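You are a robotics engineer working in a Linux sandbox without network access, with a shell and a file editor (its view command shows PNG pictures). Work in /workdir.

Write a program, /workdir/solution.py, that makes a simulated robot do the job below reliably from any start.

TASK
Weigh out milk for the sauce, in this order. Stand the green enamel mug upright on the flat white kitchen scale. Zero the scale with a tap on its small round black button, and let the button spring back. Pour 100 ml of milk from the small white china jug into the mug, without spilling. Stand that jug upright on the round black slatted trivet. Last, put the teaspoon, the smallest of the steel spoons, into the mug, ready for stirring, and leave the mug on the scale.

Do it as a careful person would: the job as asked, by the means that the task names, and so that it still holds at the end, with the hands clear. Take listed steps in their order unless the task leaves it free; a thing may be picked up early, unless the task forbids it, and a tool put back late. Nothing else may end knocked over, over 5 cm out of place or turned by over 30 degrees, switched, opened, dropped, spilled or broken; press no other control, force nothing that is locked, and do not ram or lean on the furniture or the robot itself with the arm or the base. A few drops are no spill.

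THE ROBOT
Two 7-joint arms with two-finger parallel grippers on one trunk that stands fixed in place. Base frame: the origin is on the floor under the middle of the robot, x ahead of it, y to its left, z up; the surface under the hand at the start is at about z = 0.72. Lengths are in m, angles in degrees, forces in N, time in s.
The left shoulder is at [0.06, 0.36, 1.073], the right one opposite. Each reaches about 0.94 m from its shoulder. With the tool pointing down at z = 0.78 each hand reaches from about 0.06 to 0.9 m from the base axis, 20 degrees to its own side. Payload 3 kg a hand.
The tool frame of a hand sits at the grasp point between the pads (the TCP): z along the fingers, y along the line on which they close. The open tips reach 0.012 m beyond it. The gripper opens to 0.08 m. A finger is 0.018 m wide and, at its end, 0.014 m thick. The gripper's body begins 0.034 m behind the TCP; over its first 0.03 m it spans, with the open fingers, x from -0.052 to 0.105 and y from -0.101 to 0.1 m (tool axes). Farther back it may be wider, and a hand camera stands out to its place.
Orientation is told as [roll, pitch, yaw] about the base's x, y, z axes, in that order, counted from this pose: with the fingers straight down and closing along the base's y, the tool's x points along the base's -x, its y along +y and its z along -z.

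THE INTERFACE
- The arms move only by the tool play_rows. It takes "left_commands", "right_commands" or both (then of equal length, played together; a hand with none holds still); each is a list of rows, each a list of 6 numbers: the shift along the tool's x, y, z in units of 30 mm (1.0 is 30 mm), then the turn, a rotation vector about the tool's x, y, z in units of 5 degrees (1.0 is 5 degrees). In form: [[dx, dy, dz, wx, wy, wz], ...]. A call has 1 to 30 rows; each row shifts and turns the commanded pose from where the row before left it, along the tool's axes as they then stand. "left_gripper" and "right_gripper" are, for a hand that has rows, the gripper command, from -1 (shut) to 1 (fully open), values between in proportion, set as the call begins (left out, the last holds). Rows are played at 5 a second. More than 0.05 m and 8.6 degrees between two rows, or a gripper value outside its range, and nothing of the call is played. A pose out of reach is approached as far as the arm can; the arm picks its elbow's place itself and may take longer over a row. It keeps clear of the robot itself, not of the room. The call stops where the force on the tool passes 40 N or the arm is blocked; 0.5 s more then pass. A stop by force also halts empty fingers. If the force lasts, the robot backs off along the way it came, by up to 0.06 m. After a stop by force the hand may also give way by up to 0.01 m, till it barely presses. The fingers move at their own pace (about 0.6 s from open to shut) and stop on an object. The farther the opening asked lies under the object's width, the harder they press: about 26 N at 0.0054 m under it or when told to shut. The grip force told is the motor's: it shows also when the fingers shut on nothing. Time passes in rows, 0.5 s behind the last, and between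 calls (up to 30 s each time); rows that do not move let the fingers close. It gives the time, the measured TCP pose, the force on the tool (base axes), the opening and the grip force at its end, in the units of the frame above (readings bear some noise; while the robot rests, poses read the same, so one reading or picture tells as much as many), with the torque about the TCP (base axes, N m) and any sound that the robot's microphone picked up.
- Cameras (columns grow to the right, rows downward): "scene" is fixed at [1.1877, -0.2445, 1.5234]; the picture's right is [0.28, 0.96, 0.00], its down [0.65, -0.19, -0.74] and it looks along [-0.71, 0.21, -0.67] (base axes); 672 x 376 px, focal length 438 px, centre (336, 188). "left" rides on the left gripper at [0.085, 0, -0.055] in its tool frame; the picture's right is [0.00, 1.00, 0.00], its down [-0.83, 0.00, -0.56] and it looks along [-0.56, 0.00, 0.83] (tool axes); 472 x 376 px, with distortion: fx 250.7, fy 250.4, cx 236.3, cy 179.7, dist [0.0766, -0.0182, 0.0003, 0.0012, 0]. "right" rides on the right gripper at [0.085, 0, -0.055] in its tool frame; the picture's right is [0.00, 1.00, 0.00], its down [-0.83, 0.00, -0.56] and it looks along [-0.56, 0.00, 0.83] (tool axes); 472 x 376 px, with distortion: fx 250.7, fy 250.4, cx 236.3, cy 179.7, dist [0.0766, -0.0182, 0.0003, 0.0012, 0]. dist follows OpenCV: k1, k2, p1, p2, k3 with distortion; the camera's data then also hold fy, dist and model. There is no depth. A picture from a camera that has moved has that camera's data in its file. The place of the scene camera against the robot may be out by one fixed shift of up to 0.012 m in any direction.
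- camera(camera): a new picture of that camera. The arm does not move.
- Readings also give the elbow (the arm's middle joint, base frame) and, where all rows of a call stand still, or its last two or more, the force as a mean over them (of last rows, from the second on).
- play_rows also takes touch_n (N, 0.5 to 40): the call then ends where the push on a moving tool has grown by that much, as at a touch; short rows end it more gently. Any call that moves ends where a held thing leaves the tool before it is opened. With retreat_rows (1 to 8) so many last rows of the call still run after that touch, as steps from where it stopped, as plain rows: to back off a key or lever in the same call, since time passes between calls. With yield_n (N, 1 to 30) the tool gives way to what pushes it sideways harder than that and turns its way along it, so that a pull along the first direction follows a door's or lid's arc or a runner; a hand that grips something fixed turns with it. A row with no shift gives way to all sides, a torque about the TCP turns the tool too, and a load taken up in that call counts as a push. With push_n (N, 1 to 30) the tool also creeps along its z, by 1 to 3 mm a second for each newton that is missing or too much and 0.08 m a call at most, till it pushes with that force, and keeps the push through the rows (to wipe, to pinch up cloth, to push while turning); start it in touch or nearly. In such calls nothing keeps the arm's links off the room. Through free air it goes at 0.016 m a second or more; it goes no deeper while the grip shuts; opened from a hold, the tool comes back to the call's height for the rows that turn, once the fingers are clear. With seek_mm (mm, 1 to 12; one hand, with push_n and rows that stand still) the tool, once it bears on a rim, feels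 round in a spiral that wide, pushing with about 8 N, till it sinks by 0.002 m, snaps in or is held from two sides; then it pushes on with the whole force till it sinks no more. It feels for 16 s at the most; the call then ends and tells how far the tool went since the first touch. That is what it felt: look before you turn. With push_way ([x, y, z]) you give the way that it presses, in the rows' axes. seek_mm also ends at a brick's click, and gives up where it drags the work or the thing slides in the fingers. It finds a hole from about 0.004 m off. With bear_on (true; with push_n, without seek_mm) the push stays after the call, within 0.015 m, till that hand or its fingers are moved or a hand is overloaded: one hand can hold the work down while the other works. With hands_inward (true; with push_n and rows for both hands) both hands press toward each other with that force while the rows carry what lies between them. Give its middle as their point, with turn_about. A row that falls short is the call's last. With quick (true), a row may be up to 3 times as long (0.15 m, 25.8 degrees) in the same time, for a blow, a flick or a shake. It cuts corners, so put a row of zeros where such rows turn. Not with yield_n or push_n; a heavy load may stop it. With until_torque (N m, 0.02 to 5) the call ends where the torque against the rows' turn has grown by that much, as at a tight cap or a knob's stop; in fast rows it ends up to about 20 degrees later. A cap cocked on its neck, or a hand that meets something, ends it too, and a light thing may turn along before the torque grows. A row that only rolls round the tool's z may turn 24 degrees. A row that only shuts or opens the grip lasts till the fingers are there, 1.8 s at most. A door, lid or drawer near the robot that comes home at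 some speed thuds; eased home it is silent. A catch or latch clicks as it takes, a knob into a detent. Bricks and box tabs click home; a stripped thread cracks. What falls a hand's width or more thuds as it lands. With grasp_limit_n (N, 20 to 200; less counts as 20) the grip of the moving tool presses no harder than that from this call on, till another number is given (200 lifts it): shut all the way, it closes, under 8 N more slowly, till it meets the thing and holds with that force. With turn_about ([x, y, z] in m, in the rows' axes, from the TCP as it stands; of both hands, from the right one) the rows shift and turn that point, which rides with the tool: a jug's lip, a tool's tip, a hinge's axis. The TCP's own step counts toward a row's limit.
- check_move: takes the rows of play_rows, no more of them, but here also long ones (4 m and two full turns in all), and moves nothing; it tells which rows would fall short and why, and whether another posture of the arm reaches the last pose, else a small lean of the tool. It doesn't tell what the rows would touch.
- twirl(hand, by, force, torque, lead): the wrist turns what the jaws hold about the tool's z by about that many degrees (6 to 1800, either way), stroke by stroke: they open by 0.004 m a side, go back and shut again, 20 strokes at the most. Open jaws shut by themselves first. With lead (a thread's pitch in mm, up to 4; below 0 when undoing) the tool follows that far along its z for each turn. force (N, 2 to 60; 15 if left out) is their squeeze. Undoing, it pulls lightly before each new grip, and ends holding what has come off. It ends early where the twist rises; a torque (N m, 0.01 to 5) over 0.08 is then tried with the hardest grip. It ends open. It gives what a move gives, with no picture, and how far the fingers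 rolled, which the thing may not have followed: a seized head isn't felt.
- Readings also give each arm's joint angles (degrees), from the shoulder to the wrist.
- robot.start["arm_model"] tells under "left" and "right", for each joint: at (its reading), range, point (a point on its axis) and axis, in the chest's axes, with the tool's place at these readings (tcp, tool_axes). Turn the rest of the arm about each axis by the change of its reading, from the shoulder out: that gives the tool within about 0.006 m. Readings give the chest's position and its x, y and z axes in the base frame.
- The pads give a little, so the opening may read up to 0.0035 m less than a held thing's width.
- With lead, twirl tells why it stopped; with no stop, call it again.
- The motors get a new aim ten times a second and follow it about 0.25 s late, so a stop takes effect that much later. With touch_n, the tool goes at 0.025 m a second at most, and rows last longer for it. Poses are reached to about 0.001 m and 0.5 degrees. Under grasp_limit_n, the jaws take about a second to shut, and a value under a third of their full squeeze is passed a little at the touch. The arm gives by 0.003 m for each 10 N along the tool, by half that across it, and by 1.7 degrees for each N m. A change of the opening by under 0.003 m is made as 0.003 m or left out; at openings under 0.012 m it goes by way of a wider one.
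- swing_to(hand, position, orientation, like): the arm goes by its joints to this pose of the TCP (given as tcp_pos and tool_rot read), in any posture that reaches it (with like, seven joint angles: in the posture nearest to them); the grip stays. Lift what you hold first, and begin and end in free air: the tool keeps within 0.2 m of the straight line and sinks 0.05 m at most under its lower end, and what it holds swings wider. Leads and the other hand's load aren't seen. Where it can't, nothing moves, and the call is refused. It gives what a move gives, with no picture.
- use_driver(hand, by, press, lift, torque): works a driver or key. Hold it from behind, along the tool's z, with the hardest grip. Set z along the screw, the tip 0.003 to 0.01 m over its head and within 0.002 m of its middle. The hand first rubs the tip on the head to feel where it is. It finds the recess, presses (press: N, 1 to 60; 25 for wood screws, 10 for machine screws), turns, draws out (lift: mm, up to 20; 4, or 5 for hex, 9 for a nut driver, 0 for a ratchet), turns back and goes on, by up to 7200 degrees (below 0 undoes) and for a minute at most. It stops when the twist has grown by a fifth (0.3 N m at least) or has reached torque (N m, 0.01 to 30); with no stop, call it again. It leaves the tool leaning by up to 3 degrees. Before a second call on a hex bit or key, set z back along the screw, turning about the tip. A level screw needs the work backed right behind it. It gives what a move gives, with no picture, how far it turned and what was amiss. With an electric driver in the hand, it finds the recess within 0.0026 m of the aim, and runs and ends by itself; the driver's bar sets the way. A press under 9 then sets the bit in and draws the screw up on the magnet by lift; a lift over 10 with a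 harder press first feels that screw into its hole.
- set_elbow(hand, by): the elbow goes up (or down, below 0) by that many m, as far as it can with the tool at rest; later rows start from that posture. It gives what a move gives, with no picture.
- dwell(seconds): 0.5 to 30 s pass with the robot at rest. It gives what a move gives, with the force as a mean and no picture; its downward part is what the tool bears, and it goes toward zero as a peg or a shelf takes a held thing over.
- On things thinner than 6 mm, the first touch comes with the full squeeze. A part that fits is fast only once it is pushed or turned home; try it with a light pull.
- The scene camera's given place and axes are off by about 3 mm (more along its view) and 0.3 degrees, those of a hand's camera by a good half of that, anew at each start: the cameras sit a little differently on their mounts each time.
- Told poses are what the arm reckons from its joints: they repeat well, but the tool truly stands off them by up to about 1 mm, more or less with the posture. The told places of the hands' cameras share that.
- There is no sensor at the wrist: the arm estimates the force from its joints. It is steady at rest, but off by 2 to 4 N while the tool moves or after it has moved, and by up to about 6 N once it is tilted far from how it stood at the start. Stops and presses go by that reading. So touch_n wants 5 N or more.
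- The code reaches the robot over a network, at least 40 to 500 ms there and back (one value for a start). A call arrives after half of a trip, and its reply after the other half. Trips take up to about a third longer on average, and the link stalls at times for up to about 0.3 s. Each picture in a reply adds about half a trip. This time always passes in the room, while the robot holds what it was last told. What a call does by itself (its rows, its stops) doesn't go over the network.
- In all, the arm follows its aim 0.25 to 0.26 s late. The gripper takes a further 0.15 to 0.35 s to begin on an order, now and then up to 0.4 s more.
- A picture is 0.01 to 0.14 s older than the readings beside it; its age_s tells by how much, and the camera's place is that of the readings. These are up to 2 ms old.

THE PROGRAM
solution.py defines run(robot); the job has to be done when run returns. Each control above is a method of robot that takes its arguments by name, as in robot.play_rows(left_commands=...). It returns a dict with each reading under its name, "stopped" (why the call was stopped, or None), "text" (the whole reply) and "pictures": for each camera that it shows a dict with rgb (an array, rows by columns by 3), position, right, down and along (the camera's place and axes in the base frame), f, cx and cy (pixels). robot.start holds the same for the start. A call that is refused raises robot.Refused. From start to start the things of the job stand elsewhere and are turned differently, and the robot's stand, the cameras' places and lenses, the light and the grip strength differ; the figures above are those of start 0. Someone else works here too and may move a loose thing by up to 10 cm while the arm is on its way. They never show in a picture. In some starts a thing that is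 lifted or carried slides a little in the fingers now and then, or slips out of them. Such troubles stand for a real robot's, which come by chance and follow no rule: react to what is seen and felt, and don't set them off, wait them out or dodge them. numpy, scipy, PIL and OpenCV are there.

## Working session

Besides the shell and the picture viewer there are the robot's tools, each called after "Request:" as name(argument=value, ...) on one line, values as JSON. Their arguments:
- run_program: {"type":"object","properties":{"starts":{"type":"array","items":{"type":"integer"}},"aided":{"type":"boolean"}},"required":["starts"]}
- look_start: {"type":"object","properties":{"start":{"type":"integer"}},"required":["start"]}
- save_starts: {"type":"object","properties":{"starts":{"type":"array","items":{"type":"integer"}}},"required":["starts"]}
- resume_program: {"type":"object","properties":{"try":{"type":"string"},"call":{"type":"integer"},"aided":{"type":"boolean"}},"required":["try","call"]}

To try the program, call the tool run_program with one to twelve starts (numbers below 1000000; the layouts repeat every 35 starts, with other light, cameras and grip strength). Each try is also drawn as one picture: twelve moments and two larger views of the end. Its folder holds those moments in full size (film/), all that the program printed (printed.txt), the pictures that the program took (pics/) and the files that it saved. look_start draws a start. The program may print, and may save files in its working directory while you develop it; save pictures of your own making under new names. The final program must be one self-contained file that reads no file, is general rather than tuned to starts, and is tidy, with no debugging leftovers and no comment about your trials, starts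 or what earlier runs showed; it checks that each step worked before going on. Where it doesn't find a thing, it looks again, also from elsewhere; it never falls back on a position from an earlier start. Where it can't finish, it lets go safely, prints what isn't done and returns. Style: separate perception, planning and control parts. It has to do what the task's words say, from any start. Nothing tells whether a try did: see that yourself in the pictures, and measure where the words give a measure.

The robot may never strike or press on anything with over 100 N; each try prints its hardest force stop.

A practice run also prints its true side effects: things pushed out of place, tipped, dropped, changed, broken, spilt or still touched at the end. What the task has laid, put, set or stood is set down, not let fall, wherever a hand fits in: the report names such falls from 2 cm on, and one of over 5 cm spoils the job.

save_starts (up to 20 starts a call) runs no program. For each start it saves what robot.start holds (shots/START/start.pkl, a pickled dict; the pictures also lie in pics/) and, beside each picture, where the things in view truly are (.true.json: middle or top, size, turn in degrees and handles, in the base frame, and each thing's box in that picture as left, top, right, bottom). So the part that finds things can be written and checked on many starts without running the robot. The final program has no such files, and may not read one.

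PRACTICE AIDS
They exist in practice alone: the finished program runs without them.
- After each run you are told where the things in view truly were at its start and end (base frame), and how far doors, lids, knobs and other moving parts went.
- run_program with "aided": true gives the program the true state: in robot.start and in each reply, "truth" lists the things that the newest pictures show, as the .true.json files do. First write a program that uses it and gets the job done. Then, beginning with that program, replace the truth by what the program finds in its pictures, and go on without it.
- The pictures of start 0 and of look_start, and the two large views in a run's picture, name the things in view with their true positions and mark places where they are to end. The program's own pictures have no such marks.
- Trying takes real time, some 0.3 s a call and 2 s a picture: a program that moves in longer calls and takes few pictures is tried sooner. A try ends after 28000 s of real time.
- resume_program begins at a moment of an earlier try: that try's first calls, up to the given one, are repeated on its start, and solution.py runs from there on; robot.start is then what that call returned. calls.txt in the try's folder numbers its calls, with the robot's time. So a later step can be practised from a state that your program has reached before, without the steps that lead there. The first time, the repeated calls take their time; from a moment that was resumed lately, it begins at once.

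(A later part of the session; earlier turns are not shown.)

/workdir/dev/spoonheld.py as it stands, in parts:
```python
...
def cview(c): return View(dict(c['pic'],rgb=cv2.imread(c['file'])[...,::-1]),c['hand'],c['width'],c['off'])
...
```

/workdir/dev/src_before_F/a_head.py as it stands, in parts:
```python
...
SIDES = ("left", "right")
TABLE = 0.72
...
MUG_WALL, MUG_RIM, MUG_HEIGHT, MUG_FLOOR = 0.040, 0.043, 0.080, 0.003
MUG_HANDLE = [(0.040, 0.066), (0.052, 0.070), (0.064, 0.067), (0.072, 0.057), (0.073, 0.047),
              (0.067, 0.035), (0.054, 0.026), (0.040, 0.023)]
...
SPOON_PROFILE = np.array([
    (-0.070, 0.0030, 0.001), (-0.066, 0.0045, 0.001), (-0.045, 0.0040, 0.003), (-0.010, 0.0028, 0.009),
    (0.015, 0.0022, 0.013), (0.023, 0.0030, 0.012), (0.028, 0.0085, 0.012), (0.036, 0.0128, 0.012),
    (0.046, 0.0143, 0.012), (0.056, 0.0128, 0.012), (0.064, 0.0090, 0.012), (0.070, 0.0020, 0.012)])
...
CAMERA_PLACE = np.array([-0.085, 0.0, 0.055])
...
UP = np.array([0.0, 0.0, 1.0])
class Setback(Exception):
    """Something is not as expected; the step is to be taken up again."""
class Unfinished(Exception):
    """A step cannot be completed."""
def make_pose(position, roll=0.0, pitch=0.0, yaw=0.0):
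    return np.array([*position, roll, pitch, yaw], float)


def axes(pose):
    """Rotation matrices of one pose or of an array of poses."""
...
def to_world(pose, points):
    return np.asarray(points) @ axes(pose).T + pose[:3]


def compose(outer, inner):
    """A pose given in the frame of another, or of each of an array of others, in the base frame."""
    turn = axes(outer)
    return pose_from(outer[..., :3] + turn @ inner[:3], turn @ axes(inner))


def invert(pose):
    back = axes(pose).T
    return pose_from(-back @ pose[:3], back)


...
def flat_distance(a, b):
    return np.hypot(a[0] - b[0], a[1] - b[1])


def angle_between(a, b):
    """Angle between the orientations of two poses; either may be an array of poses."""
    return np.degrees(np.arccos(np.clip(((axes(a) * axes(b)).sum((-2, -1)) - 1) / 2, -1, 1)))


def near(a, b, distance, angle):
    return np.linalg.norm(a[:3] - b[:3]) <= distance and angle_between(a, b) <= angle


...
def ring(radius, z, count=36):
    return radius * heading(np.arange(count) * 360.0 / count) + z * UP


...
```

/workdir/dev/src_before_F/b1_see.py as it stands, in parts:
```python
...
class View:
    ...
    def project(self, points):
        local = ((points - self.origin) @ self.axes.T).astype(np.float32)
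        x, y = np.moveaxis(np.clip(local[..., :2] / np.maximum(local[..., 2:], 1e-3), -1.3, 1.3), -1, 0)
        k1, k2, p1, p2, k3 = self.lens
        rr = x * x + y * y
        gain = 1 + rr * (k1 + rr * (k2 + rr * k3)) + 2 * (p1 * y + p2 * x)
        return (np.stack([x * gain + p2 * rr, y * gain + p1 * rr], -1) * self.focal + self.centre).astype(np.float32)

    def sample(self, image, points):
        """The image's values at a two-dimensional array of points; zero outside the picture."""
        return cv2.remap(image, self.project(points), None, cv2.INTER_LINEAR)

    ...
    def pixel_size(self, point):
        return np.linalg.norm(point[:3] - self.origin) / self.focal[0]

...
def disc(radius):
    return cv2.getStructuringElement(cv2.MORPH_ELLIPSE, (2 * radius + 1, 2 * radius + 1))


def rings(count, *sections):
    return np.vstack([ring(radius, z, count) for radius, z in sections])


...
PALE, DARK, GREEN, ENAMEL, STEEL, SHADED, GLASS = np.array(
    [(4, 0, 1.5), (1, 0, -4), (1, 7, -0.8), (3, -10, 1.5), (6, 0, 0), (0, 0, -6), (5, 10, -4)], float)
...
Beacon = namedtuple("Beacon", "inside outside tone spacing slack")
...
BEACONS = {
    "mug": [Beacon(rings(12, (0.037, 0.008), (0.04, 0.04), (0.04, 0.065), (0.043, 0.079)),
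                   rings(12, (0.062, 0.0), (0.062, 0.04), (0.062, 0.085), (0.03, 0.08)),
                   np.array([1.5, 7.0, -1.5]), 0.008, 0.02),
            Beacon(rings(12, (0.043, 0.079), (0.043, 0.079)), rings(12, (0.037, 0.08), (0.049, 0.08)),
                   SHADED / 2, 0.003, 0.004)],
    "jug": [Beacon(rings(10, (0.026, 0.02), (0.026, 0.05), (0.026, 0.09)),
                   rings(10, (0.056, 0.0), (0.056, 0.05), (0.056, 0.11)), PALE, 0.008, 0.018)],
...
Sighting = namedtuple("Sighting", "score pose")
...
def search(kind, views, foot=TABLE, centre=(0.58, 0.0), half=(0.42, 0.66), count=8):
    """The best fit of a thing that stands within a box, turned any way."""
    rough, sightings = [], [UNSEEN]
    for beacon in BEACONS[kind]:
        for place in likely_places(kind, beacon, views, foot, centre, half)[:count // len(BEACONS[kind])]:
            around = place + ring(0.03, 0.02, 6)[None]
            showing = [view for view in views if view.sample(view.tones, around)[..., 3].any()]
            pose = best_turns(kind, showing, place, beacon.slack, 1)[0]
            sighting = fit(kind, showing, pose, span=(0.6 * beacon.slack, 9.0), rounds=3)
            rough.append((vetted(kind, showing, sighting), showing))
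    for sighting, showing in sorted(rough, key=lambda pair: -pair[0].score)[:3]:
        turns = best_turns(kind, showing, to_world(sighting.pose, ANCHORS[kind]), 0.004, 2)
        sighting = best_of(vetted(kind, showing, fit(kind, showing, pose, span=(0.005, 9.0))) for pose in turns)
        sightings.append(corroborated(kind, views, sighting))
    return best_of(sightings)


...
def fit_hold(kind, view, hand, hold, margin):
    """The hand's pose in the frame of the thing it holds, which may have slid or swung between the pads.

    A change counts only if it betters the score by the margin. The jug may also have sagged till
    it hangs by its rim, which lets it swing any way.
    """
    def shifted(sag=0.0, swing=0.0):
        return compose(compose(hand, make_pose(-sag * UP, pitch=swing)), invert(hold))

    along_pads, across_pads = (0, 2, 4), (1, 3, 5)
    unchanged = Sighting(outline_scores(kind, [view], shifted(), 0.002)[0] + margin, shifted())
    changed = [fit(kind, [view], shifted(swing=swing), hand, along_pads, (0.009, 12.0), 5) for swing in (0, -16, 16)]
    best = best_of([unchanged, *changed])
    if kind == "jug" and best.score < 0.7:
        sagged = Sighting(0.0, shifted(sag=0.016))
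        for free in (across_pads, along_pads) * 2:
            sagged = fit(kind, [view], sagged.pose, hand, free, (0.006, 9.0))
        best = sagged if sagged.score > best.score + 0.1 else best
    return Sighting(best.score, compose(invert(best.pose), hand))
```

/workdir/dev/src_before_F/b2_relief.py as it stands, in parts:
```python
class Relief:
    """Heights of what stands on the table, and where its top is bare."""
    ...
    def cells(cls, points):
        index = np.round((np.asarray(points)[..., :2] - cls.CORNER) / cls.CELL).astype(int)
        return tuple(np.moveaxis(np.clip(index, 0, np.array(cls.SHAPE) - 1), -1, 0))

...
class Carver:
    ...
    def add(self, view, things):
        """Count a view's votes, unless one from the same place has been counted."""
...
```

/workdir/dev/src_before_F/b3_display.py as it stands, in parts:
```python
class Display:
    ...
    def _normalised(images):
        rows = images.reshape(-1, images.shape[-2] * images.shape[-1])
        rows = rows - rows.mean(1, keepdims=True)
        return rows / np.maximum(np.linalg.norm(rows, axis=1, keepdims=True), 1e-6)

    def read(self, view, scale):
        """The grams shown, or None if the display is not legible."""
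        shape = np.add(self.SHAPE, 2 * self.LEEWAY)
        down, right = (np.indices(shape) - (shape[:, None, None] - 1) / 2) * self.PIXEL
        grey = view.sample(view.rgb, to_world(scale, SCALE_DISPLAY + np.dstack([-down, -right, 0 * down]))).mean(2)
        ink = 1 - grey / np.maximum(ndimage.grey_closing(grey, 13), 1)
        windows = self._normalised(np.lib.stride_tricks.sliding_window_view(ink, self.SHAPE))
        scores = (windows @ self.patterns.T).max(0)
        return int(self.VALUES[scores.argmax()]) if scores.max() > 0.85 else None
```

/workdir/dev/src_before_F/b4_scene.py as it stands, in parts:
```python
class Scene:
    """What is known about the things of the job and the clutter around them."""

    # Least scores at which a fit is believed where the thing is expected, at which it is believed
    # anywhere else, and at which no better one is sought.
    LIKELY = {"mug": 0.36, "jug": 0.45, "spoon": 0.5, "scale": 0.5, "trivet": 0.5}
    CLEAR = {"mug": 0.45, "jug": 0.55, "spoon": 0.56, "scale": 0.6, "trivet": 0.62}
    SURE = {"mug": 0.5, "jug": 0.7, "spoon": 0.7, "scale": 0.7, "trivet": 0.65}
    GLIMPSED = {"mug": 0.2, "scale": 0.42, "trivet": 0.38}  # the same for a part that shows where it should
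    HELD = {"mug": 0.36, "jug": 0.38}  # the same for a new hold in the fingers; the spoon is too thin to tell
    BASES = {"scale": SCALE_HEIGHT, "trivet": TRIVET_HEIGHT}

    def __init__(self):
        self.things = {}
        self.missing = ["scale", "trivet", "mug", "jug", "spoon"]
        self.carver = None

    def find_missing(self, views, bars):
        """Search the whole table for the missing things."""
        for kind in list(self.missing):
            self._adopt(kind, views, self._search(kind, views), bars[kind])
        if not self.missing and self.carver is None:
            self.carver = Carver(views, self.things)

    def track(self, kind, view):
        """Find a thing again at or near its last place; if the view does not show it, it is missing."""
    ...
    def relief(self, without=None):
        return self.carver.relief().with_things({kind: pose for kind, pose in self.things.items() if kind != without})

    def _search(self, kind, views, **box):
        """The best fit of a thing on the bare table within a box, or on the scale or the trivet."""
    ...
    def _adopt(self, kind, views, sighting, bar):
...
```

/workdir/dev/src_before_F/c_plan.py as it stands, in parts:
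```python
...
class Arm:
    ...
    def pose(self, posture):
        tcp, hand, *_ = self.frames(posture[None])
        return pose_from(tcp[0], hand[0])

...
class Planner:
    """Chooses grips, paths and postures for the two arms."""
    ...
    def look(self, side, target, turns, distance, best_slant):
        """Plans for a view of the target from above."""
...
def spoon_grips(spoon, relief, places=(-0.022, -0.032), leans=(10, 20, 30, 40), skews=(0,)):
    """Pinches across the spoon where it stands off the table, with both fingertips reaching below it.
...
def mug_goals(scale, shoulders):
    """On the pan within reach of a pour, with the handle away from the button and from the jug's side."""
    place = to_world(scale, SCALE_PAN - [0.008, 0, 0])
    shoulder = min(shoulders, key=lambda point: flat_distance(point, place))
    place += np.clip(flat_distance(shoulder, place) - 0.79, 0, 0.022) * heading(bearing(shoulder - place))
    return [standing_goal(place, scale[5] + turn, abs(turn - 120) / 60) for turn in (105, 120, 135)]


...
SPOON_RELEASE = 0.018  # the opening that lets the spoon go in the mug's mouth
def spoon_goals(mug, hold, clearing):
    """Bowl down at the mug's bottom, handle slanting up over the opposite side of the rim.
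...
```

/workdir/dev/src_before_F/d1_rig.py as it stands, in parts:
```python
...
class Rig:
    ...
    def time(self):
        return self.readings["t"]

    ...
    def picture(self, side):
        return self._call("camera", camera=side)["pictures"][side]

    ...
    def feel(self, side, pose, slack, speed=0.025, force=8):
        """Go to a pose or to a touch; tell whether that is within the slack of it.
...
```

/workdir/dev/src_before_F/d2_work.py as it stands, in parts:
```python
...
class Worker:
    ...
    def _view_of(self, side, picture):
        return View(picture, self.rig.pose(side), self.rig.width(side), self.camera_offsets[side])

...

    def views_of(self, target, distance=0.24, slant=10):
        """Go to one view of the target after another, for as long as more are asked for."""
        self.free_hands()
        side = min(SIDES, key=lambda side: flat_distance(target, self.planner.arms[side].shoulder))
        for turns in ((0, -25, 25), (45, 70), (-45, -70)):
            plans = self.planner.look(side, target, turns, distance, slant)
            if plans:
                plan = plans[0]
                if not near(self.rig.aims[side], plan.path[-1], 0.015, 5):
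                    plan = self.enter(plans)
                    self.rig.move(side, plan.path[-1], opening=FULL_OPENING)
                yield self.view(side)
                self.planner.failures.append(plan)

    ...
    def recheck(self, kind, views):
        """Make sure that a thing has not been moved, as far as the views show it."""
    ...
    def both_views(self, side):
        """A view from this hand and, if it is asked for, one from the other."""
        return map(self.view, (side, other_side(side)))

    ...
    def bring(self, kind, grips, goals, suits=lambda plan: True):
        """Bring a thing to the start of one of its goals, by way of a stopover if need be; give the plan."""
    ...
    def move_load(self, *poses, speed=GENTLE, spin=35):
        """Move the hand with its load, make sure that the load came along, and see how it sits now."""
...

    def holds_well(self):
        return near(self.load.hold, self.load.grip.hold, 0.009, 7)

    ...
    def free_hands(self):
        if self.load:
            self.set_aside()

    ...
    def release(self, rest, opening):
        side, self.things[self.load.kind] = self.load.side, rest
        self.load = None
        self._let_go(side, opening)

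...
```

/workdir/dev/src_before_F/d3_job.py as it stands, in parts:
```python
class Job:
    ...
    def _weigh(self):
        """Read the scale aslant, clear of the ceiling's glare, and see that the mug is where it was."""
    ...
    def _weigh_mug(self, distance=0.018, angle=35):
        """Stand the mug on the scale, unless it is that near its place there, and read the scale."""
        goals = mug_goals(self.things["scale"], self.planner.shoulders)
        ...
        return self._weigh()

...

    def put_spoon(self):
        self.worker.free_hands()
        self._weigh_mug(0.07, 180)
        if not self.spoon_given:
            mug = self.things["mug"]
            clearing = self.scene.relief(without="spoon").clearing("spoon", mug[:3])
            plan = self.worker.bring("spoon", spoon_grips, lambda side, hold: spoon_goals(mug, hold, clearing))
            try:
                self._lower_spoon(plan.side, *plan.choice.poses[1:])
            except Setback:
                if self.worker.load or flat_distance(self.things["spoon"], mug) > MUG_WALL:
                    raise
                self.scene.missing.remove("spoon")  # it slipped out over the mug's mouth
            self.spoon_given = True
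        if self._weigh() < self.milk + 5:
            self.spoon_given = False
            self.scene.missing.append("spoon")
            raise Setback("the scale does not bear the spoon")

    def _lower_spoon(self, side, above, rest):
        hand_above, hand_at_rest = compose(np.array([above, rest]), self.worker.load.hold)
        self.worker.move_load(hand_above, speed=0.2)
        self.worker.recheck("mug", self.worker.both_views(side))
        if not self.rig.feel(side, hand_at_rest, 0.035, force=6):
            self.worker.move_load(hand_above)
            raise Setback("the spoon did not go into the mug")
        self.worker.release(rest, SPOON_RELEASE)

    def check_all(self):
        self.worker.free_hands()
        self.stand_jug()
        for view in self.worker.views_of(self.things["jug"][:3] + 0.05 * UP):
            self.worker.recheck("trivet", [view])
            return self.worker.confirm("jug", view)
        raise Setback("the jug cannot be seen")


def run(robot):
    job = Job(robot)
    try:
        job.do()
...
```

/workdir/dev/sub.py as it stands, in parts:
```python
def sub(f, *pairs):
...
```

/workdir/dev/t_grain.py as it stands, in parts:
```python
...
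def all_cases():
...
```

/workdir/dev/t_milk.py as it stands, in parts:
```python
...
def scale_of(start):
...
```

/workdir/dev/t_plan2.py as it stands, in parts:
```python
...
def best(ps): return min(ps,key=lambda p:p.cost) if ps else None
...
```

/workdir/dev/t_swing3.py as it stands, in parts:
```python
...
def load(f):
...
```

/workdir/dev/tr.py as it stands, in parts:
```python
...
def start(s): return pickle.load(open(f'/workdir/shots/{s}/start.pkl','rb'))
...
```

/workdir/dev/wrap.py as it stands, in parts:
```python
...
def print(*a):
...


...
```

```bash
cd /workdir/dev; cat > /tmp/p1.py <<'E'
from sub import sub
sub('/workdir/src/b1_see.py',
 ("""                   SHADED / 2, 0.003, 0.004)],
""","""                   SHADED / 2, 0.003, 0.004),
            Beacon(ring(0.038, 0.076, 24), ring(0.050, 0.08, 24), ENAMEL, 0.004, 0.006)],
"""),
 ("[:count // len(BEACONS[kind])]","[:count // min(2, len(BEACONS[kind]))]"))
sub('/workdir/src/b3_display.py',
 ("""        windows = self._normalised(np.lib.stride_tricks.sliding_window_view(ink, self.SHAPE))
""","""        depth = ndimage.maximum_filter1d(ink[2 * self.LEEWAY:-2 * self.LEEWAY].max(0), 15)
        ink /= np.maximum(ndimage.uniform_filter1d(depth, 7), 0.7 * depth.max() + 1e-6)  # glare pales some signs
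        windows = self._normalised(np.lib.stride_tricks.sliding_window_view(ink, self.SHAPE))
"""))
sub('/workdir/src/b4_scene.py',
 ("""        \"\"\"Search the whole table for the missing things.\"\"\"
        for kind in list(self.missing):
            self._adopt(kind, views, self._search(kind, views), bars[kind])""",
 """        \"\"\"Search the whole table for the missing things, trying more places as the views grow in number.\"\"\"
        for kind in list(self.missing):
            self._adopt(kind, views, self._search(kind, views, count=max(8, len(views) + 4)), bars[kind])"""))
E
PYTHONPATH=. python /tmp/p1.py; OMP_NUM_THREADS=1 python t_1028.py 2>&1 | cut -c1-200 | head -60; cat t_milk.py; cat wrap.py
```

```text
left [-0.002   0.0008  0.0013]
right [ 0.0031  0.0003 -0.0023]
-174 [0.45, 0.0, 0.45, 0.13, 0.48, 0.0, 0.34, 0.0, 0.58, 0.0, 0.36, 0.0]
-84 [0.44, 0.0, 0.38, 0.16, 0.33, 0.0, 0.22, 0.0, 0.44, 0.0, 0.24, 0.0]
96 [0.43, 0.0, 0.37, 0.17, 0.33, 0.0, 0.22, 0.0, 0.42, 0.0, 0.24, 0.0]
6 [0.44, 0.0, 0.39, 0.12, 0.33, 0.0, 0.23, 0.0, 0.44, 0.0, 0.25, 0.0]
[[ 0.648 -0.372  0.72 ]
 [ 0.688 -0.38   0.72 ]
 [ 0.16   0.444  0.72 ]
 [ 0.656 -0.428  0.72 ]
 [ 0.168 -0.34   0.72 ]
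 [ 0.168  0.34   0.72 ]
 [ 0.168 -0.388  0.72 ]
 [ 0.16  -0.436  0.72 ]]
[[ 0.982 -0.651  0.72 ]
 [ 0.67  -0.39   0.72 ]
 [ 0.715 -0.624  0.72 ]
 [ 0.796 -0.627  0.72 ]
 [ 0.757 -0.624  0.72 ]
 [ 0.625 -0.378  0.72 ]
 [ 0.715 -0.645  0.72 ]
 [ 0.649 -0.354  0.72 ]]
[[ 0.44   0.356  0.72 ]
 [ 0.732 -0.624  0.72 ]
 [ 0.72  -0.432  0.72 ]
 [ 0.792 -0.616  0.72 ]
 [ 0.856  0.58   0.72 ]
 [ 0.916  0.584  0.72 ]
 [ 0.928  0.6    0.72 ]
 [ 0.988 -0.64   0.72 ]]
Sighting(score=np.float64(0.6220899785248141), pose=array([   0.44  ,    0.3528,    0.72  ,    0.    ,   -0.    , -174.2878]))
000_left.png Sighting(score=np.float64(0.46530041350355), pose=array([   0.44  ,    0.3536,    0.72  ,    0.    ,   -0.    , -173.4599])) [(0.06, 0.71), (0.77, 0.95), (0.82, 1.0)]
005_left.png Sighting(score=np.float64(0.46790691203710094), pose=array([   0.44  ,    0.3542,    0.72  ,    0.    ,   -0.    , -171.1438])) [(0.34, 1.0), (0.2, 1.0), (0.88, 1.0)]
009_left.png Sighting(score=np.float64(0.630633624845824), pose=array([   0.4401,    0.3519,    0.72  ,    0.    ,   -0.    , -176.1088])) [(0.54, 1.0), (0.61, 1.0), (0.79, 1.0)]
017_left.png Sighting(score=np.float64(0.5472054377432456), pose=array([   0.4408,    0.3522,    0.72  ,    0.    ,   -0.    , -175.6901])) [(0.32, 1.0), (0.7, 1.0), (0.76, 1.0)]
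025_left.png Sighting(score=np.float64(0.5974468193542883), pose=array([   0.4396,    0.354 ,    0.72  ,    0.    ,   -0.    , -171.9804])) [(0.38, 0.85), (0.64, 0.8), (0.88, 0.8)]
033_left.png Sighting(score=np.float64(0.6172022563543951), pose=array([   0.4397,    0.3514,    0.72  ,    0.    ,   -0.    , -176.0422])) [(0.46, 1.0), (0.65, 1.0), (0.82, 1.0)]
rank 9 0.009999999999999298 45
[ 0.648 -0.372  0.72 ] 0.3 ['0.35/48', '-0.06/18', '0.41/48', '-0.33/5', '0.38/40', '0.74/8', '0.07/2']
[ 0.656 -0.428  0.72 ] 0.28 ['0.34/44', '-0.08/6', '0.24/48', '0.81/7', '0.23/23', '0.97/4']
[0.432 0.348 0.72 ] 0.25 ['0.04/36', '0.33/48', '0.96/6', '0.36/48', '0.14/48', '0.21/40', '0.36/48']
rank 94 0.003162277660167364 277
[ 0.982 -0.651  0.72 ] 0.26 ['0.45/10']
[ 0.796 -0.627  0.72 ] 0.24 ['0.43/9']
[0.439 0.351 0.72 ] 0.13 ['-0.01/23', '0.03/24', '0.30/24', '0.12/24', '-0.08/20', '0.44/24']
rank 0 0.00200000000000089 188
[0.44  0.356 0.72 ] 0.85 ['0.92/21', '0.96/24', '0.83/24', '0.83/24', '0.95/19', '0.92/24']
[ 0.792 -0.616  0.72 ] 0.43 ['0.71/11']
[0.44  0.356 0.72 ] 0.85 ['0.92/21', '0.96/24', '0.83/24', '0.83/24', '0.95/19', '0.92/24']
"""Readings of the display in the saved pictures of final-build tries (scale pose from the layout's truth)."""
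from runlib import *
import json, os
D=Display()
def scale_of(start):
    for f in glob.glob(f'/workdir/shots/{start%35}/**/*.true.json',recursive=True):
        T=json.load(open(f)); T=T if isinstance(T,list) else T.get('things',T)
        for t in T:
            if t['name']=='kitchen scale pan':
                p=t.get('top') or t.get('centre'); return make_pose((p[0]-0.018,p[1],TABLE))
def pview(f):
    pic={k:(np.array(v) if isinstance(v,list) else v) for k,v in json.load(open(f[:-4]+'.json')).items()}
    pic['rgb']=cv2.imread(f)[...,::-1]
    A=np.array([pic['right'],pic['down'],pic['along']]).T
    C=np.array([[0,1,0],[-0.827,0,-0.562],[-0.562,0,0.827]]).T
    R=A@C.T@TOOL_AXES
    hand=pose_from(pic['position']-R@CAMERA_PLACE,R)
    return View(pic,hand,0.08),hand
def pics(run):
    return sorted((f for f in glob.glob(f'/workdir/runs/{run}/pics/*.png') if not os.path.basename(f).startswith('000')),key=lambda f:int(os.path.basename(f).split('_')[0]))
if __name__=='__main__':
    ims=[]
    for d in sorted(sum([glob.glob(f'/workdir/runs/{p}*') for p in sys.argv[1:]],[])):
        run=os.path.basename(d); sc=scale_of(int(run.split('start')[1])); seq=[]
        for f in pics(run):
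            pos=np.array(json.load(open(f[:-4]+'.json'))['position'])
            if np.linalg.norm(pos-to_world(sc,SCALE_DISPLAY))>0.36: continue
            v,_=pview(f); g=D.read(v,sc)
            if g is not None: seq.append((int(os.path.basename(f).split('_')[0]),g,v))
        vals=[g for _,g,_ in seq]
        print(run,[g for i,g in enumerate(vals) if not i or g!=vals[i-1]])
        before=[s for s in seq if 90<s[1]<115][-1:]
        for n,g,v in before+seq[-1:]: ims.append(label(cv2.copyMakeBorder(warp(v,sc),20,0,0,4,0),f'{run[9:]} #{n}'))
    sheet(ims,6,'/workdir/view/a.png')


# ---------------------------------------------------------------- development logging
import pickle, time as _time, traceback, builtins
np.set_printoptions(precision=4, suppress=True, linewidth=250)
MAXCALLS = 600
Job.ATTEMPTS = 7
_LOG, _META, _S = [], [], {"n": 0, "truth": {}, "t": 0, "tag": ""}


def log(*a):
    _LOG.append(f"[{_S['n']:3d} {_S['t']:6.1f}] " + " ".join(str(x) for x in a))


def print(*a):
    log("PRINT", *a)
    if not str(a[0]).startswith("Done"):
        builtins.print(f"[{_S['n']}]", *a)


def _true(kind):
    t = _S["truth"].get(TRUE_NAMES[kind])
    if t is None:
        return None
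    try:
        return true_jug(t) if kind == "jug" and t.get("tilt", 0) > 0.5 and "handles" in t else true_pose(_S["truth"], kind)
    except Exception:
        return None


def _err(kind, pose):
    t = _true(kind)
    if t is None or pose is None:
        return "notruth"
    return f"err {((pose[:3] - t[:3]) * 1000).round(1)} {wrap(pose[3:] - t[3:]).round(1)} tilt {_S['truth'][TRUE_NAMES[kind]].get('tilt')}"


_call0 = Rig._call
def _call(self, control, **k):
    _S["n"] += 1
    if _S["n"] == MAXCALLS:
        raise Unfinished("DEV call cap")
    try:
        r = _call0(self, control, **k)
    except Exception as e:
        log(control, "REFUSED", str(e)[:300])
        raise
    _S["t"] = self.readings["t"]
    side = k.get("hand") or k.get("camera") or ("left" if "left_commands" in k else "right")
    if control == "camera":
        _S["truth"] = {}
        for t in r.get("truth") or []:
            if "centre" in t or t["name"] not in _S["truth"]:
                _S["truth"][t["name"]] = t
        _META.append({"n": _S["n"], "side": side, "pic": {a: b for a, b in r["pictures"][side].items() if a != "rgb"},
                      "pose": self.pose(side), "width": self.width(side), "truth": _S["truth"],
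                      "poses": {s: self.pose(s) for s in SIDES}, "joints": {s: self.joints(s) for s in SIDES},
                      "things": dict(_S["job"].things) if "job" in _S else {}, "load": _S["job"].worker.load and tuple(map(lambda x: tuple(x) if isinstance(x, Grip) else x, _S["job"].worker.load))})
        log("camera", side)
    else:
        extra = {a: b for a, b in k.items() if "commands" not in a and a not in ("position", "orientation", "like", "hand")}
        log(control, side, len(k.get(side + "_commands", [])), extra, "->", self.pose(side).round(4).tolist(), "w", self.width(side), "g", self.readings[side + "_grasp_force"],
            "F", self.readings[side + "_force"], "q", np.degrees(self.joints(side)).round().astype(int).tolist(),
            ("STOP " + str(r["stopped"])[:150]) if r["stopped"] else "", *[f"{a}={r[a]}" for a in r if "sound" in a and r[a]])
    return r
Rig._call = _call

_move0 = Rig.move
def _move(self, side, *poses, **k):
    ok = _move0(self, side, *poses, **k)
    if not ok:
        log("  move short", (self.pose(side) - poses[-1]).round(4))
    return ok
Rig.move = _move

_adopt0 = Scene._adopt
def _adopt(self, kind, views, s, bar):
    ok = _adopt0(self, kind, views, s, bar)
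    pose = self.things[kind] if ok else s.pose
    log("  SEE", kind, round(float(s.score), 2), pose.round(4), _err(kind, pose))
    return ok
Scene._adopt = _adopt

_hold0 = fit_hold
def fit_hold(kind, view, hand, hold, margin):
    s = _hold0(kind, view, hand, hold, margin)
    log("  HOLD", kind, round(float(s.score), 2), s.pose.round(4), _err(kind, compose(hand, invert(s.pose))))
    return s

_inpl0 = Scene.in_place
def _inpl(self, kind, view):
    r = _inpl0(self, kind, view)
    log("  INPLACE", kind, r, np.round(glimpse(kind, view, self.things[kind]), 2), _err(kind, self.things[kind]))
    return r
Scene.in_place = _inpl

_read0 = Display.read
def _read(self, view, scale):
    g = _read0(self, view, scale)
    log("  READ", g)
    return g
Display.read = _read

_enter0 = Worker.enter
def _enter(self, plans):
    p = _enter0(self, plans)
    log("  PLAN", p.side, round(p.cost, 1), "of", len(plans), p.choice.hand.round(3) if isinstance(p.choice, Grip) else "", np.degrees(p.joints[0]).round())
    return p
Worker.enter = _enter

_init0 = Job.__init__
def _init(self, robot):
    _S["job"] = self
    _init0(self, robot)
Job.__init__ = _init

_do0 = Job.do
def _do(self):
    try:
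        _do0(self)
    except Unfinished:
        raise
    except Exception:
        builtins.print(traceback.format_exc()[-1500:]); log(traceback.format_exc())
        raise
Job.do = _do

_run0 = run
def run(robot):
    t0 = _time.process_time()
    try:
        _run0(robot)
    except Exception:
        builtins.print(traceback.format_exc()[-1500:]); log(traceback.format_exc())
    finally:
        builtins.print("left:", list(_S["job"].steps), "milk", _S["job"].milk, "t", _S["t"], "calls", _S["n"], "cpu", round(_time.process_time() - t0))
        open("log.txt", "w").write("\n".join(_LOG) + "\n")
        pickle.dump(_META, open("meta.pkl", "wb"))
```

```bash
cd /workdir/dev; ls ../runs/045_start1032/pics/*.png | tail -16; sed -n '218,256p' ../runs/045_start1032/calls.txt | cut -c1-220; cat v_pics.py
```

```text
../runs/045_start1032/pics/176_right.png
../runs/045_start1032/pics/182_right.png
../runs/045_start1032/pics/184_right.png
../runs/045_start1032/pics/185_right.png
../runs/045_start1032/pics/191_right.png
../runs/045_start1032/pics/198_left.png
../runs/045_start1032/pics/203_left.png
../runs/045_start1032/pics/205_left.png
../runs/045_start1032/pics/219_left.png
../runs/045_start1032/pics/223_left.png
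../runs/045_start1032/pics/225_left.png
../runs/045_start1032/pics/233_left.png
../runs/045_start1032/pics/241_left.png
../runs/045_start1032/pics/245_left.png
../runs/045_start1032/pics/250_left.png
../runs/045_start1032/pics/255_right.png
218 406.4 s swing_to
219 408.3 s swing_to
220 409.7 s play_rows
221 409.8 s camera
222 412.1 s play_rows
223 414.0 s swing_to
"""v_pics.py run first last out: sheet of a try's pictures."""
from t_milk import *
run,a,b=sys.argv[1],int(sys.argv[2]),int(sys.argv[3])
ims=[]
for f in sorted(glob.glob(f'/workdir/runs/{run}/pics/*.png')):
    n=int(os.path.basename(f).split('_')[0])
    if a<=n<=b and 'scene' not in f:
        v,h=pview(f); print(os.path.basename(f),np.round(h,3))
        ims.append(label(cv2.imread(f),os.path.basename(f)))
sheet(ims,4,f'/workdir/view/{sys.argv[4]}.png')
```

```bash
cd /workdir/dev; python v_pics.py 045_start1032 203 250 b; tail -45 ../runs/045_start1032/calls.txt | tr '\n' ';'
```

```text
203_left.png [ 0.371  0.417  0.837 -0.338 30.093 -7.641]
205_left.png [ 0.371  0.417  0.772 -0.305 30.307 -7.132]
219_left.png [ 0.315 -0.001  0.834 -0.451 30.115 -0.195]
223_left.png [   0.272   -0.       0.836   -0.331   29.98  -179.832]
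225_left.png [   0.273   -0.001    0.771   -0.298   29.947 -179.802]
233_left.png [   0.62     0.082    0.93    -0.102  -37.917 -139.651]
241_left.png [  0.552   0.166   0.901  -0.018 -17.818 -50.646]
245_left.png [  0.515   0.095   0.9     0.018 -17.797  -1.008]
250_left.png [  0.551   0.167   0.901   0.102 -17.903 -50.716]
179 319.2 s play_rows;180 322.4 s play_rows;181 326.5 s play_rows;182 330.5 s play_rows;183 331.5 s play_rows;184 333.2 s play_rows;185 335.8 s play_rows;186 337.6 s play_rows;187 340.7 s play_rows;188 340.8 s camera;189 345.0 s play_rows;190 348.7 s swing_to;191 350.8 s play_rows;192 350.9 s camera;193 353.1 s play_rows;194 353.2 s camera;195 356.2 s play_rows;196 358.0 s play_rows;197 359.6 s play_rows;198 363.7 s play_rows;199 367.1 s play_rows;200 369.3 s play_rows;201 369.4 s camera;202 374.9 s play_rows;203 376.7 s play_rows;204 379.7 s play_rows;205 381.7 s play_rows;206 384.1 s swing_to;207 386.2 s play_rows;208 386.4 s camera;209 389.2 s play_rows;210 392.1 s swing_to;211 393.7 s play_rows;212 393.9 s camera;213 396.7 s play_rows;214 399.6 s swing_to;215 401.2 s play_rows;216 401.3 s camera;217 404.1 s play_rows;218 406.4 s swing_to;219 408.3 s swing_to;220 409.7 s play_rows;221 409.8 s camera;222 412.1 s play_rows;223 414.0 s swing_to;
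```

View /workdir/view/b.png

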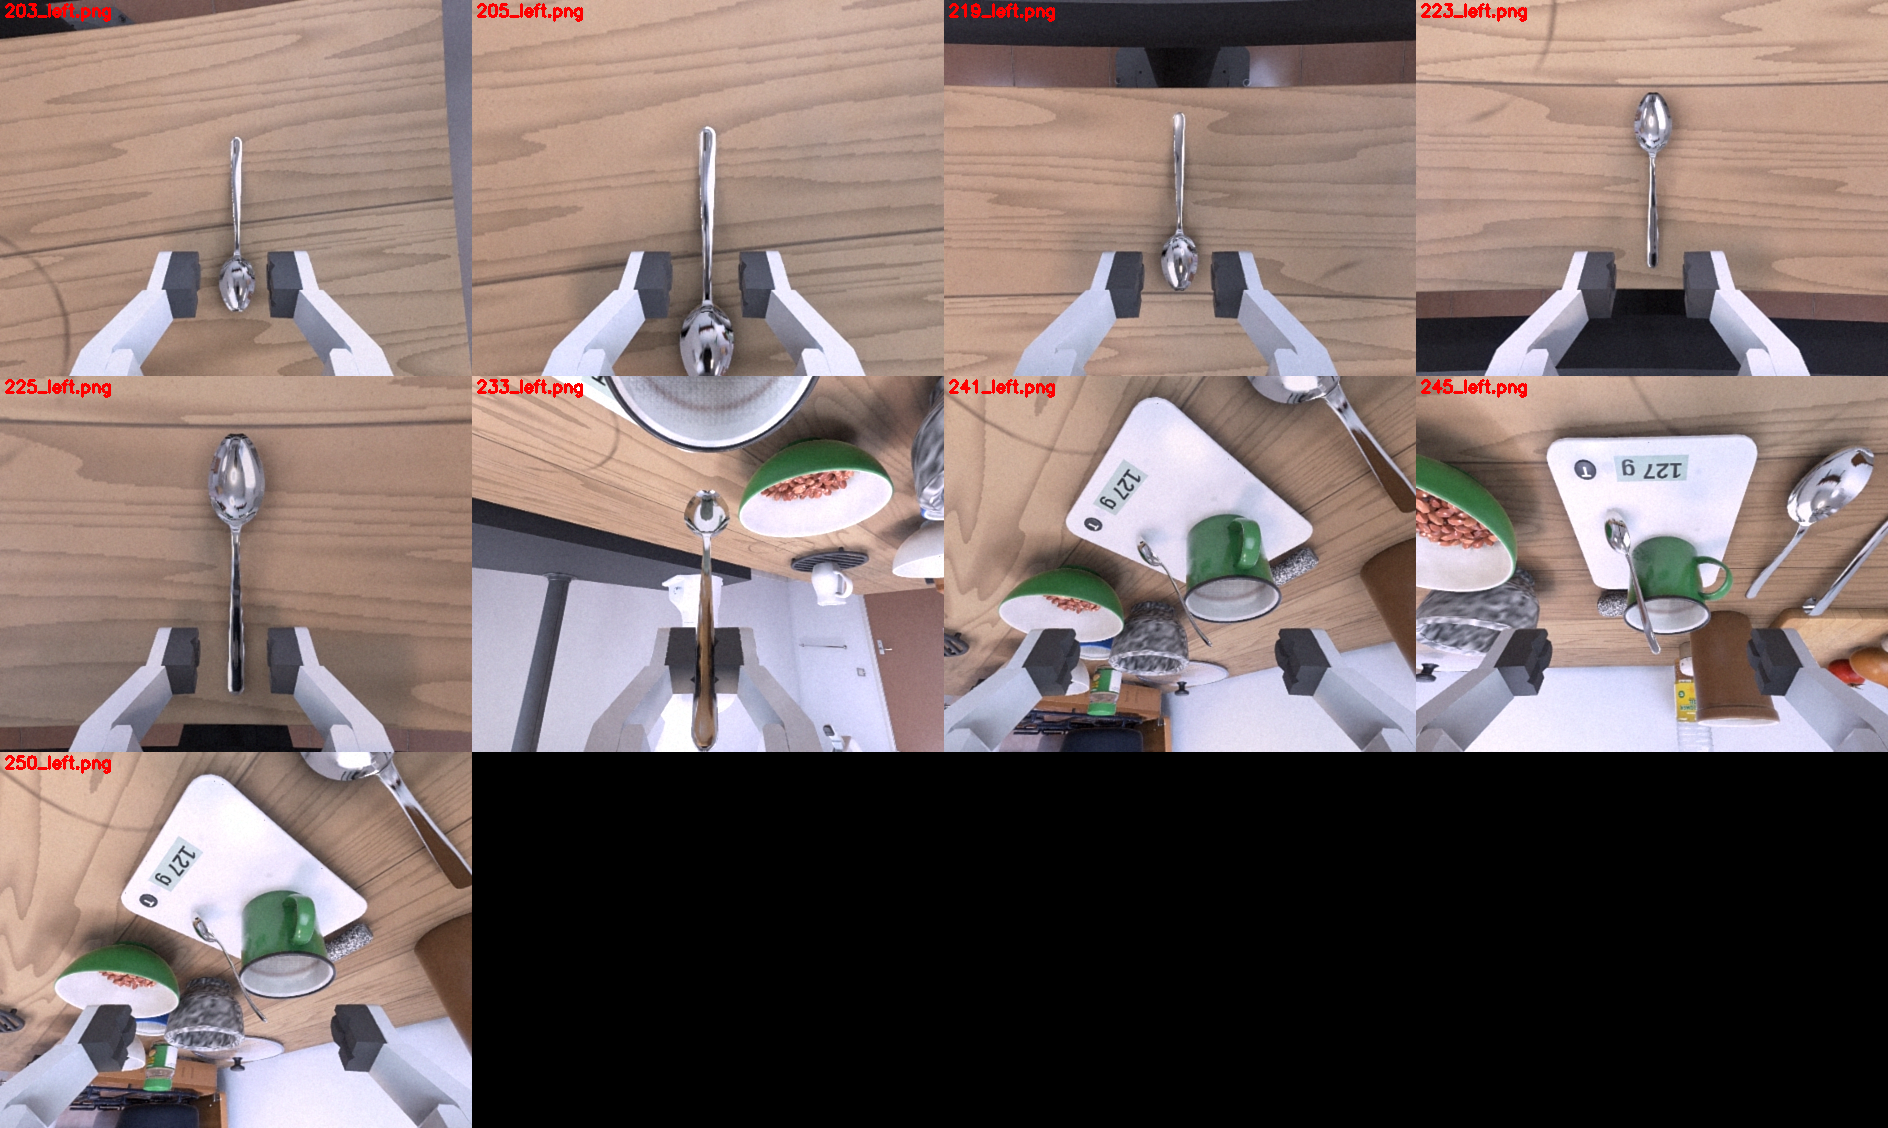

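```bash
cd /workdir/dev; cat > t_top.py <<'E'
import surveys
from t_milk import *
P=Planner(_st) if '_st' in globals() else Planner(pickle.load(open('/workdir/shots/0/start.pkl','rb')))
out=[]
for k in range(35):
    sc=scale_of(k); mug=mug_goals(sc,P.shoulders)[1].poses[-1]
    target=mug[:3]+0.024*UP
    side=min(SIDES,key=lambda s:flat_distance(target,P.arms[s].shoulder))
    row=[]
    for turns in ((0,-25,25),(45,70),(-45,-70)):
        pl=P.look(side,target,turns,0.24,10)
        if pl:
            cam=to_world(pl[0].path[-1],CAMERA_PLACE)-target
            row.append(round(np.degrees(np.arccos(cam[2]/np.linalg.norm(cam)))))
        else: row.append(None)
    print(k,mug[:2].round(2),round(flat_distance(target,P.arms[side].shoulder),2),row)
flat=Relief(np.full(Relief.SHAPE,TABLE),np.zeros(Relief.SHAPE,bool))
G=[g for g in spoon_grips(make_pose((0.3,0,TABLE)),flat) if abs(g.hold[3])<1]
for g in G:
    r=[]
    for swing in (0,15,30,45,60,75,90):
        q=[]
        for slide in (-0.01,0,0.01):
            d=np.sign(axes(g.hold)[1,1]); pin=-0.008*UP
            sp=compose(compose(make_pose(pin,pitch=d*swing),compose(make_pose(-pin),invert(g.hold))),make_pose((slide,0,0)))
            gl=spoon_goals(mug,invert(sp),np.array([0.4,0,0.84]))
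            q.append(int(gl[0].poses[-1][4]) if gl else 0)
        r.append(q)
    print(g.hold.round(3),r)
E
OMP_NUM_THREADS=1 python t_top.py
```

```text
0 [0.78 0.1 ] 0.77 [25, 25, 25]
1 [0.64 0.1 ] 0.63 [10, 10, 10]
2 [0.74 0.14] 0.71 [25, 10, 10]
3 [0.81 0.05] 0.81 [40, 40, 40]
4 [0.64 0.14] 0.61 [10, 10, 10]
5 [0.64 0.14] 0.61 [10, 10, 10]
6 [0.64 0.2 ] 0.6 [10, 10, 10]
7 [0.64 0.14] 0.61 [10, 10, 10]
8 [0.81 0.05] 0.81 [40, 40, 40]
9 [0.74 0.04] 0.74 [25, 10, 25]
10 [0.64 0.14] 0.61 [10, 10, 10]
11 [0.64 0.1 ] 0.63 [10, 10, 10]
12 [0.68 0.1 ] 0.68 [25, 10, 10]
13 [0.64 0.14] 0.61 [10, 10, 10]
14 [0.64 0.2 ] 0.6 [10, 10, 10]
15 [0.68 0.2 ] 0.65 [10, 10, 10]
16 [0.68 0.1 ] 0.68 [25, 10, 10]
17 [0.64 0.1 ] 0.63 [10, 10, 10]
18 [0.68 0.14] 0.66 [10, 10, 10]
19 [0.74 0.14] 0.71 [25, 10, 10]
20 [0.78 0.1 ] 0.77 [25, 25, 25]
21 [0.64 0.2 ] 0.6 [10, 10, 10]
22 [0.64 0.1 ] 0.63 [10, 10, 10]
23 [0.64 0.2 ] 0.6 [10, 10, 10]
24 [0.64 0.2 ] 0.6 [10, 10, 10]
25 [0.64 0.2 ] 0.6 [10, 10, 10]
26 [0.64 0.14] 0.61 [10, 10, 10]
27 [0.82 0.15] 0.79 [40, 40, 40]
28 [0.64 0.14] 0.61 [10, 10, 10]
29 [0.64 0.2 ] 0.6 [10, 10, 10]
30 [0.68 0.14] 0.66 [10, 10, 10]
31 [0.68 0.14] 0.66 [10, 10, 10]
32 [0.64 0.14] 0.61 [10, 10, 10]
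33 [0.74 0.14] 0.71 [25, 10, 10]
34 [0.68 0.2 ] 0.65 [10, 10, 10]
[ -0.024   0.      0.014   0.    -10.      0.   ] [[0, 74, 68], [0, 68, 68], [68, 68, 68], [68, 74, 68], [68, 74, 68], [68, 74, 68], [68, 74, 68]]
[ -0.024   0.      0.014   0.     10.    180.   ] [[0, 74, 68], [0, 68, 68], [68, 68, 68], [68, 74, 68], [68, 74, 68], [68, 74, 68], [68, 74, 68]]
[ -0.026   0.      0.015   0.     20.    180.   ] [[0, 68, 68], [68, 68, 68], [68, 68, 68], [68, 74, 68], [68, 74, 68], [68, 74, 68], [74, 74, 68]]
[ -0.028   0.      0.016   0.     30.    180.   ] [[68, 68, 62], [68, 68, 62], [68, 68, 68], [68, 68, 68], [68, 74, 68], [68, 68, 68], [74, 68, 68]]
[ -0.03    0.      0.016   0.     40.    180.   ] [[68, 68, 62], [68, 68, 68], [68, 68, 68], [68, 68, 68], [68, 68, 68], [74, 68, 68], [0, 74, 68]]
[ -0.034   0.      0.014   0.    -10.      0.   ] [[74, 68, 68], [68, 68, 62], [68, 68, 62], [74, 68, 62], [74, 68, 62], [74, 68, 62], [74, 68, 68]]
[ -0.034   0.      0.014   0.     10.    180.   ] [[74, 68, 68], [68, 68, 62], [68, 68, 62], [74, 68, 62], [74, 68, 62], [74, 68, 62], [74, 68, 68]]
[ -0.036   0.      0.015   0.     20.    180.   ] [[68, 68, 62], [68, 68, 62], [68, 68, 62], [74, 68, 62], [74, 68, 62], [74, 68, 62], [74, 68, 62]]
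[ -0.038   0.      0.016   0.     30.    180.   ] [[68, 62, 62], [68, 62, 62], [68, 68, 62], [68, 68, 62], [74, 68, 62], [68, 68, 62], [68, 68, 62]]
[ -0.04    0.      0.016   0.     40.    180.   ] [[68, 62, 62], [68, 68, 56], [68, 68, 62], [68, 68, 62], [68, 68, 62], [68, 68, 62], [74, 68, 62]]
```

```bash
cd /workdir/dev; cat > /tmp/p2.py <<'E'
from sub import sub
sub('/workdir/src/b1_see.py',
 ("""    return Sighting(best.score, compose(invert(best.pose), hand))
""","""    return Sighting(best.score, compose(invert(best.pose), hand))


def spoon_edge_scores(view, spoons):
    \"\"\"For each pose of the spoon: how well the picture's grain runs along its edges, whatever the steel mirrors.\"\"\"
    across, down = (cv2.Sobel(view.tones[..., :3], -1, *order) / 8 for order in ((1, 0), (0, 1)))
    xx, yy, xy = (cv2.GaussianBlur(cells.sum(2), (0, 0), 1.5) for cells in (across ** 2, down ** 2, across * down))
    grain = np.dstack([xx - yy, 2 * xy]) / (xx + yy + 0.0004)[..., None] * view.tones[..., 3:]
    side = interp1d(SPOON_PROFILE[:, 0], SPOON_PROFILE, axis=0)(np.r_[-0.068:0.02:0.008, 0.022:0.07:0.002])
    edges = np.vstack([side, side[::-1] * [1, -1, 1]]) @ axes(spoons).transpose(0, 2, 1) + spoons[:, None, :3]
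    pixels = view.project(edges)
    along = np.roll(pixels, -1, 1) - np.roll(pixels, 1, 1)
    doubled = 2 * np.arctan2(along[..., 0], -along[..., 1])
    agreement = (view.sample(grain, edges) * np.dstack([np.cos(doubled), np.sin(doubled)])).sum((1, 2))
    return agreement / np.maximum(view.sample(view.tones, edges)[..., 3].sum(1), 0.65 * edges.shape[1])


def fit_spoon_hold(view, hand, hold):
    \"\"\"The hand's pose in the spoon's frame: as before, unless the spoon has clearly swung or slid in the pinch.\"\"\"
    pinch, droop = make_pose(-0.008 * UP), np.sign(axes(hold)[1, 1])
    swings = np.array([compose(hand, pinch + [0, 0, 0, 0, droop * swing, 0]) for swing in np.arange(-21, 90, 1.5)])
    swung = compose(swings, invert(compose(hold, pinch)))
    spoons = np.vstack([compose(swung, make_pose((slide / 1000, aside / 1000, 0), yaw=yaw))
                        for slide, aside, yaw in product(range(-14, 15, 2), (-1, 0, 1), range(-2, 3))])
    scores, expected = spoon_edge_scores(view, spoons), compose(hand, invert(hold))
    unchanged = (angle_between(expected, spoons) < 8) & (np.linalg.norm(spoons[:, :3] - expected[:3], axis=1) < 0.007)
    changed = scores.max() > max(0.45, scores[unchanged].max() + 0.17)
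    return compose(invert(spoons[scores.argmax()]), hand) if changed else hold


def streaked_share(view, mug):
    \"\"\"How much of the milk in the mug, as far as it shows through the mouth, is crossed by darker streaks.\"\"\"
    milk = to_world(mug, rings(60, *((radius, MILK_LEVEL) for radius in np.arange(0.002, 0.033, 0.002))))
    mouth = milk + (view.origin - milk) * (MUG_HEIGHT - MILK_LEVEL) / (view.origin[2] - milk[:, 2:])
    streaks = cv2.morphologyEx(view.tones[..., 2], cv2.MORPH_BLACKHAT, disc(int(0.008 / view.pixel_size(mug))))
    return ((view.sample(streaks, milk[None])[0] > 0.2) & (flat_distance(mouth.T, mug) < MUG_WALL - 0.006)).mean()
"""))
sub('/workdir/src/a_head.py',
 ("""MUG_HANDLE = [""","""MILK_LEVEL = 0.024  # of 100 ml in the mug
MUG_HANDLE = ["""))
sub('/workdir/src/b4_scene.py',
 ("""  # the same for a new hold in the fingers; the spoon is too thin to tell""","""  # the same for a new hold in the fingers"""))
sub('/workdir/src/d2_work.py',
 ("""    def views_of(self, target, distance=0.24, slant=10):""","""    def views_of(self, target, distance=0.24, slant=10, turn=0):"""),
 ("self.planner.look(side, target, turns, distance, slant)","self.planner.look(side, target, np.add(turns, turn), distance, slant)"),
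 ("""    def holds_well(self):
""","""    def spoon_has_slid(self):
        \"\"\"See how the spoon sits in the fingers now; tell whether that has changed.\"\"\"
        side, _, _, hold, *_ = self.load
        seen = fit_spoon_hold(self._view_of(side, self.rig.picture(side)), self.rig.pose(side), hold)
        self.load = self.load._replace(hold=seen)
        return not near(seen, hold, 0.002, 2)

    def holds_well(self):
"""))
s=open('/workdir/src/d3_job.py').read()
a=s.index("    def put_spoon(self):"); b=s.index("    def check_all(self):")
s=s[:a]+'''    def put_spoon(self):
        self.worker.free_hands()
        self._weigh_mug(0.07, 180)
        if not self.spoon_given:
            try:
                self._lower_spoon(*self._bring_spoon())
            except Setback:
                if self.worker.load or flat_distance(self.things["spoon"], self.things["mug"]) > MUG_WALL:
                    raise
                self.scene.missing.remove("spoon")  # it slipped out over the mug's mouth
            self.spoon_given = True
        if self._weigh() < self.milk + 5:
            self.spoon_given = False
            self.scene.missing.append("spoon")
            raise Setback("the scale does not bear the spoon")
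        for view in self.worker.views_of(self.things["mug"][:3] + MILK_LEVEL * UP, turn=180):
            if self.scene.track("mug", view) and streaked_share(view, self.things["mug"]) > 0.02:
                return
        raise Unfinished("the spoon does not show in the milk")

    def _bring_spoon(self):
        """Bring the spoon over the mug's mouth, anew if it swings on the way; give the side and its pose in the mug."""
        mug = self.things["mug"]
        clearing = self.scene.relief(without="spoon").clearing("spoon", mug[:3])
        for _ in range(3):
            plan = self.worker.bring("spoon", spoon_grips, lambda side, hold: spoon_goals(mug, hold, clearing))
            _, above, rest = plan.choice.poses
            self.worker.move_load(compose(above, self.worker.load.hold), speed=0.2)
            if not self.worker.spoon_has_slid():
                return plan.side, rest
        raise Setback("the spoon keeps sliding in the fingers")

    def _lower_spoon(self, side, rest):
        above = self.rig.aims[side]
        self.worker.recheck("mug", self.worker.both_views(side))
        if not self.rig.feel(side, compose(rest, self.worker.load.hold), 0.035, force=6):
            self.worker.move_load(above)
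            raise Setback("the spoon did not go into the mug")
        self.worker.release(rest, SPOON_RELEASE)

'''+s[b:]
open('/workdir/src/d3_job.py','w').write(s)
E
PYTHONPATH=. python /tmp/p2.py; cat > t_sh.py <<'E'
from t_grain import *
import time
rows=[]; ims=[]; t0=time.time()
C=[c for c in all_cases() if compose(c['hand'],invert(c['hold']))[4]>30]
miss=0;n=0;bad=0
for c in C:
    v=cview(c); h=fit_spoon_hold(v,c['hand'],c['hold'])
    if not near(h,c['hold'],0.002,2): print('CHANGED',c['name'],c['hold'].round(3),h.round(3))
    if c['name']!='1032':
        for sw in (30,50):   # pretend that the hold was another, so that the true one is a swing away
            d=np.sign(axes(c['hold'])[1,1]); pin=make_pose(-0.008*UP)
            fake=compose(compose(c['hold'],pin+[0,0,0,0,d*sw,0]),invert(pin))
            h=fit_spoon_hold(v,c['hand'],fake); n+=1
            tip=lambda hh: to_world(invert(hh),[0.06,0,0.01])
            e=np.linalg.norm(tip(h)-tip(c['hold']))
            if near(h,fake,0.001,1): miss+=1; print('missed',c['name'],sw)
            elif e>0.015: bad+=1; print('off',c['name'],sw,round(e,3))
print(len(C),n,miss,bad,(time.time()-t0)/(len(C)+n))
E
OMP_NUM_THREADS=1 python t_sh.py
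```

```text
Traceback (most recent call last):
  File "/workdir/dev/t_sh.py", line 7, in <module>
    v=cview(c); h=fit_spoon_hold(v,c['hand'],c['hold'])
                  ~~~~~~~~~~~~~~^^^^^^^^^^^^^^^^^^^^^^^
  File "/workdir/src/b1_see.py", line 399, in fit_spoon_hold
    scores, expected = spoon_edge_scores(view, spoons), compose(hand, invert(hold))
                       ~~~~~~~~~~~~~~~~~^^^^^^^^^^^^^^
  File "/workdir/src/b1_see.py", line 383, in spoon_edge_scores
    side = interp1d(SPOON_PROFILE[:, 0], SPOON_PROFILE, axis=0)(np.r_[-0.068:0.02:0.008, 0.022:0.07:0.002])
ValueError: A value (0.07000000000000003) in x_new is above the interpolation range's maximum value (0.07).
```

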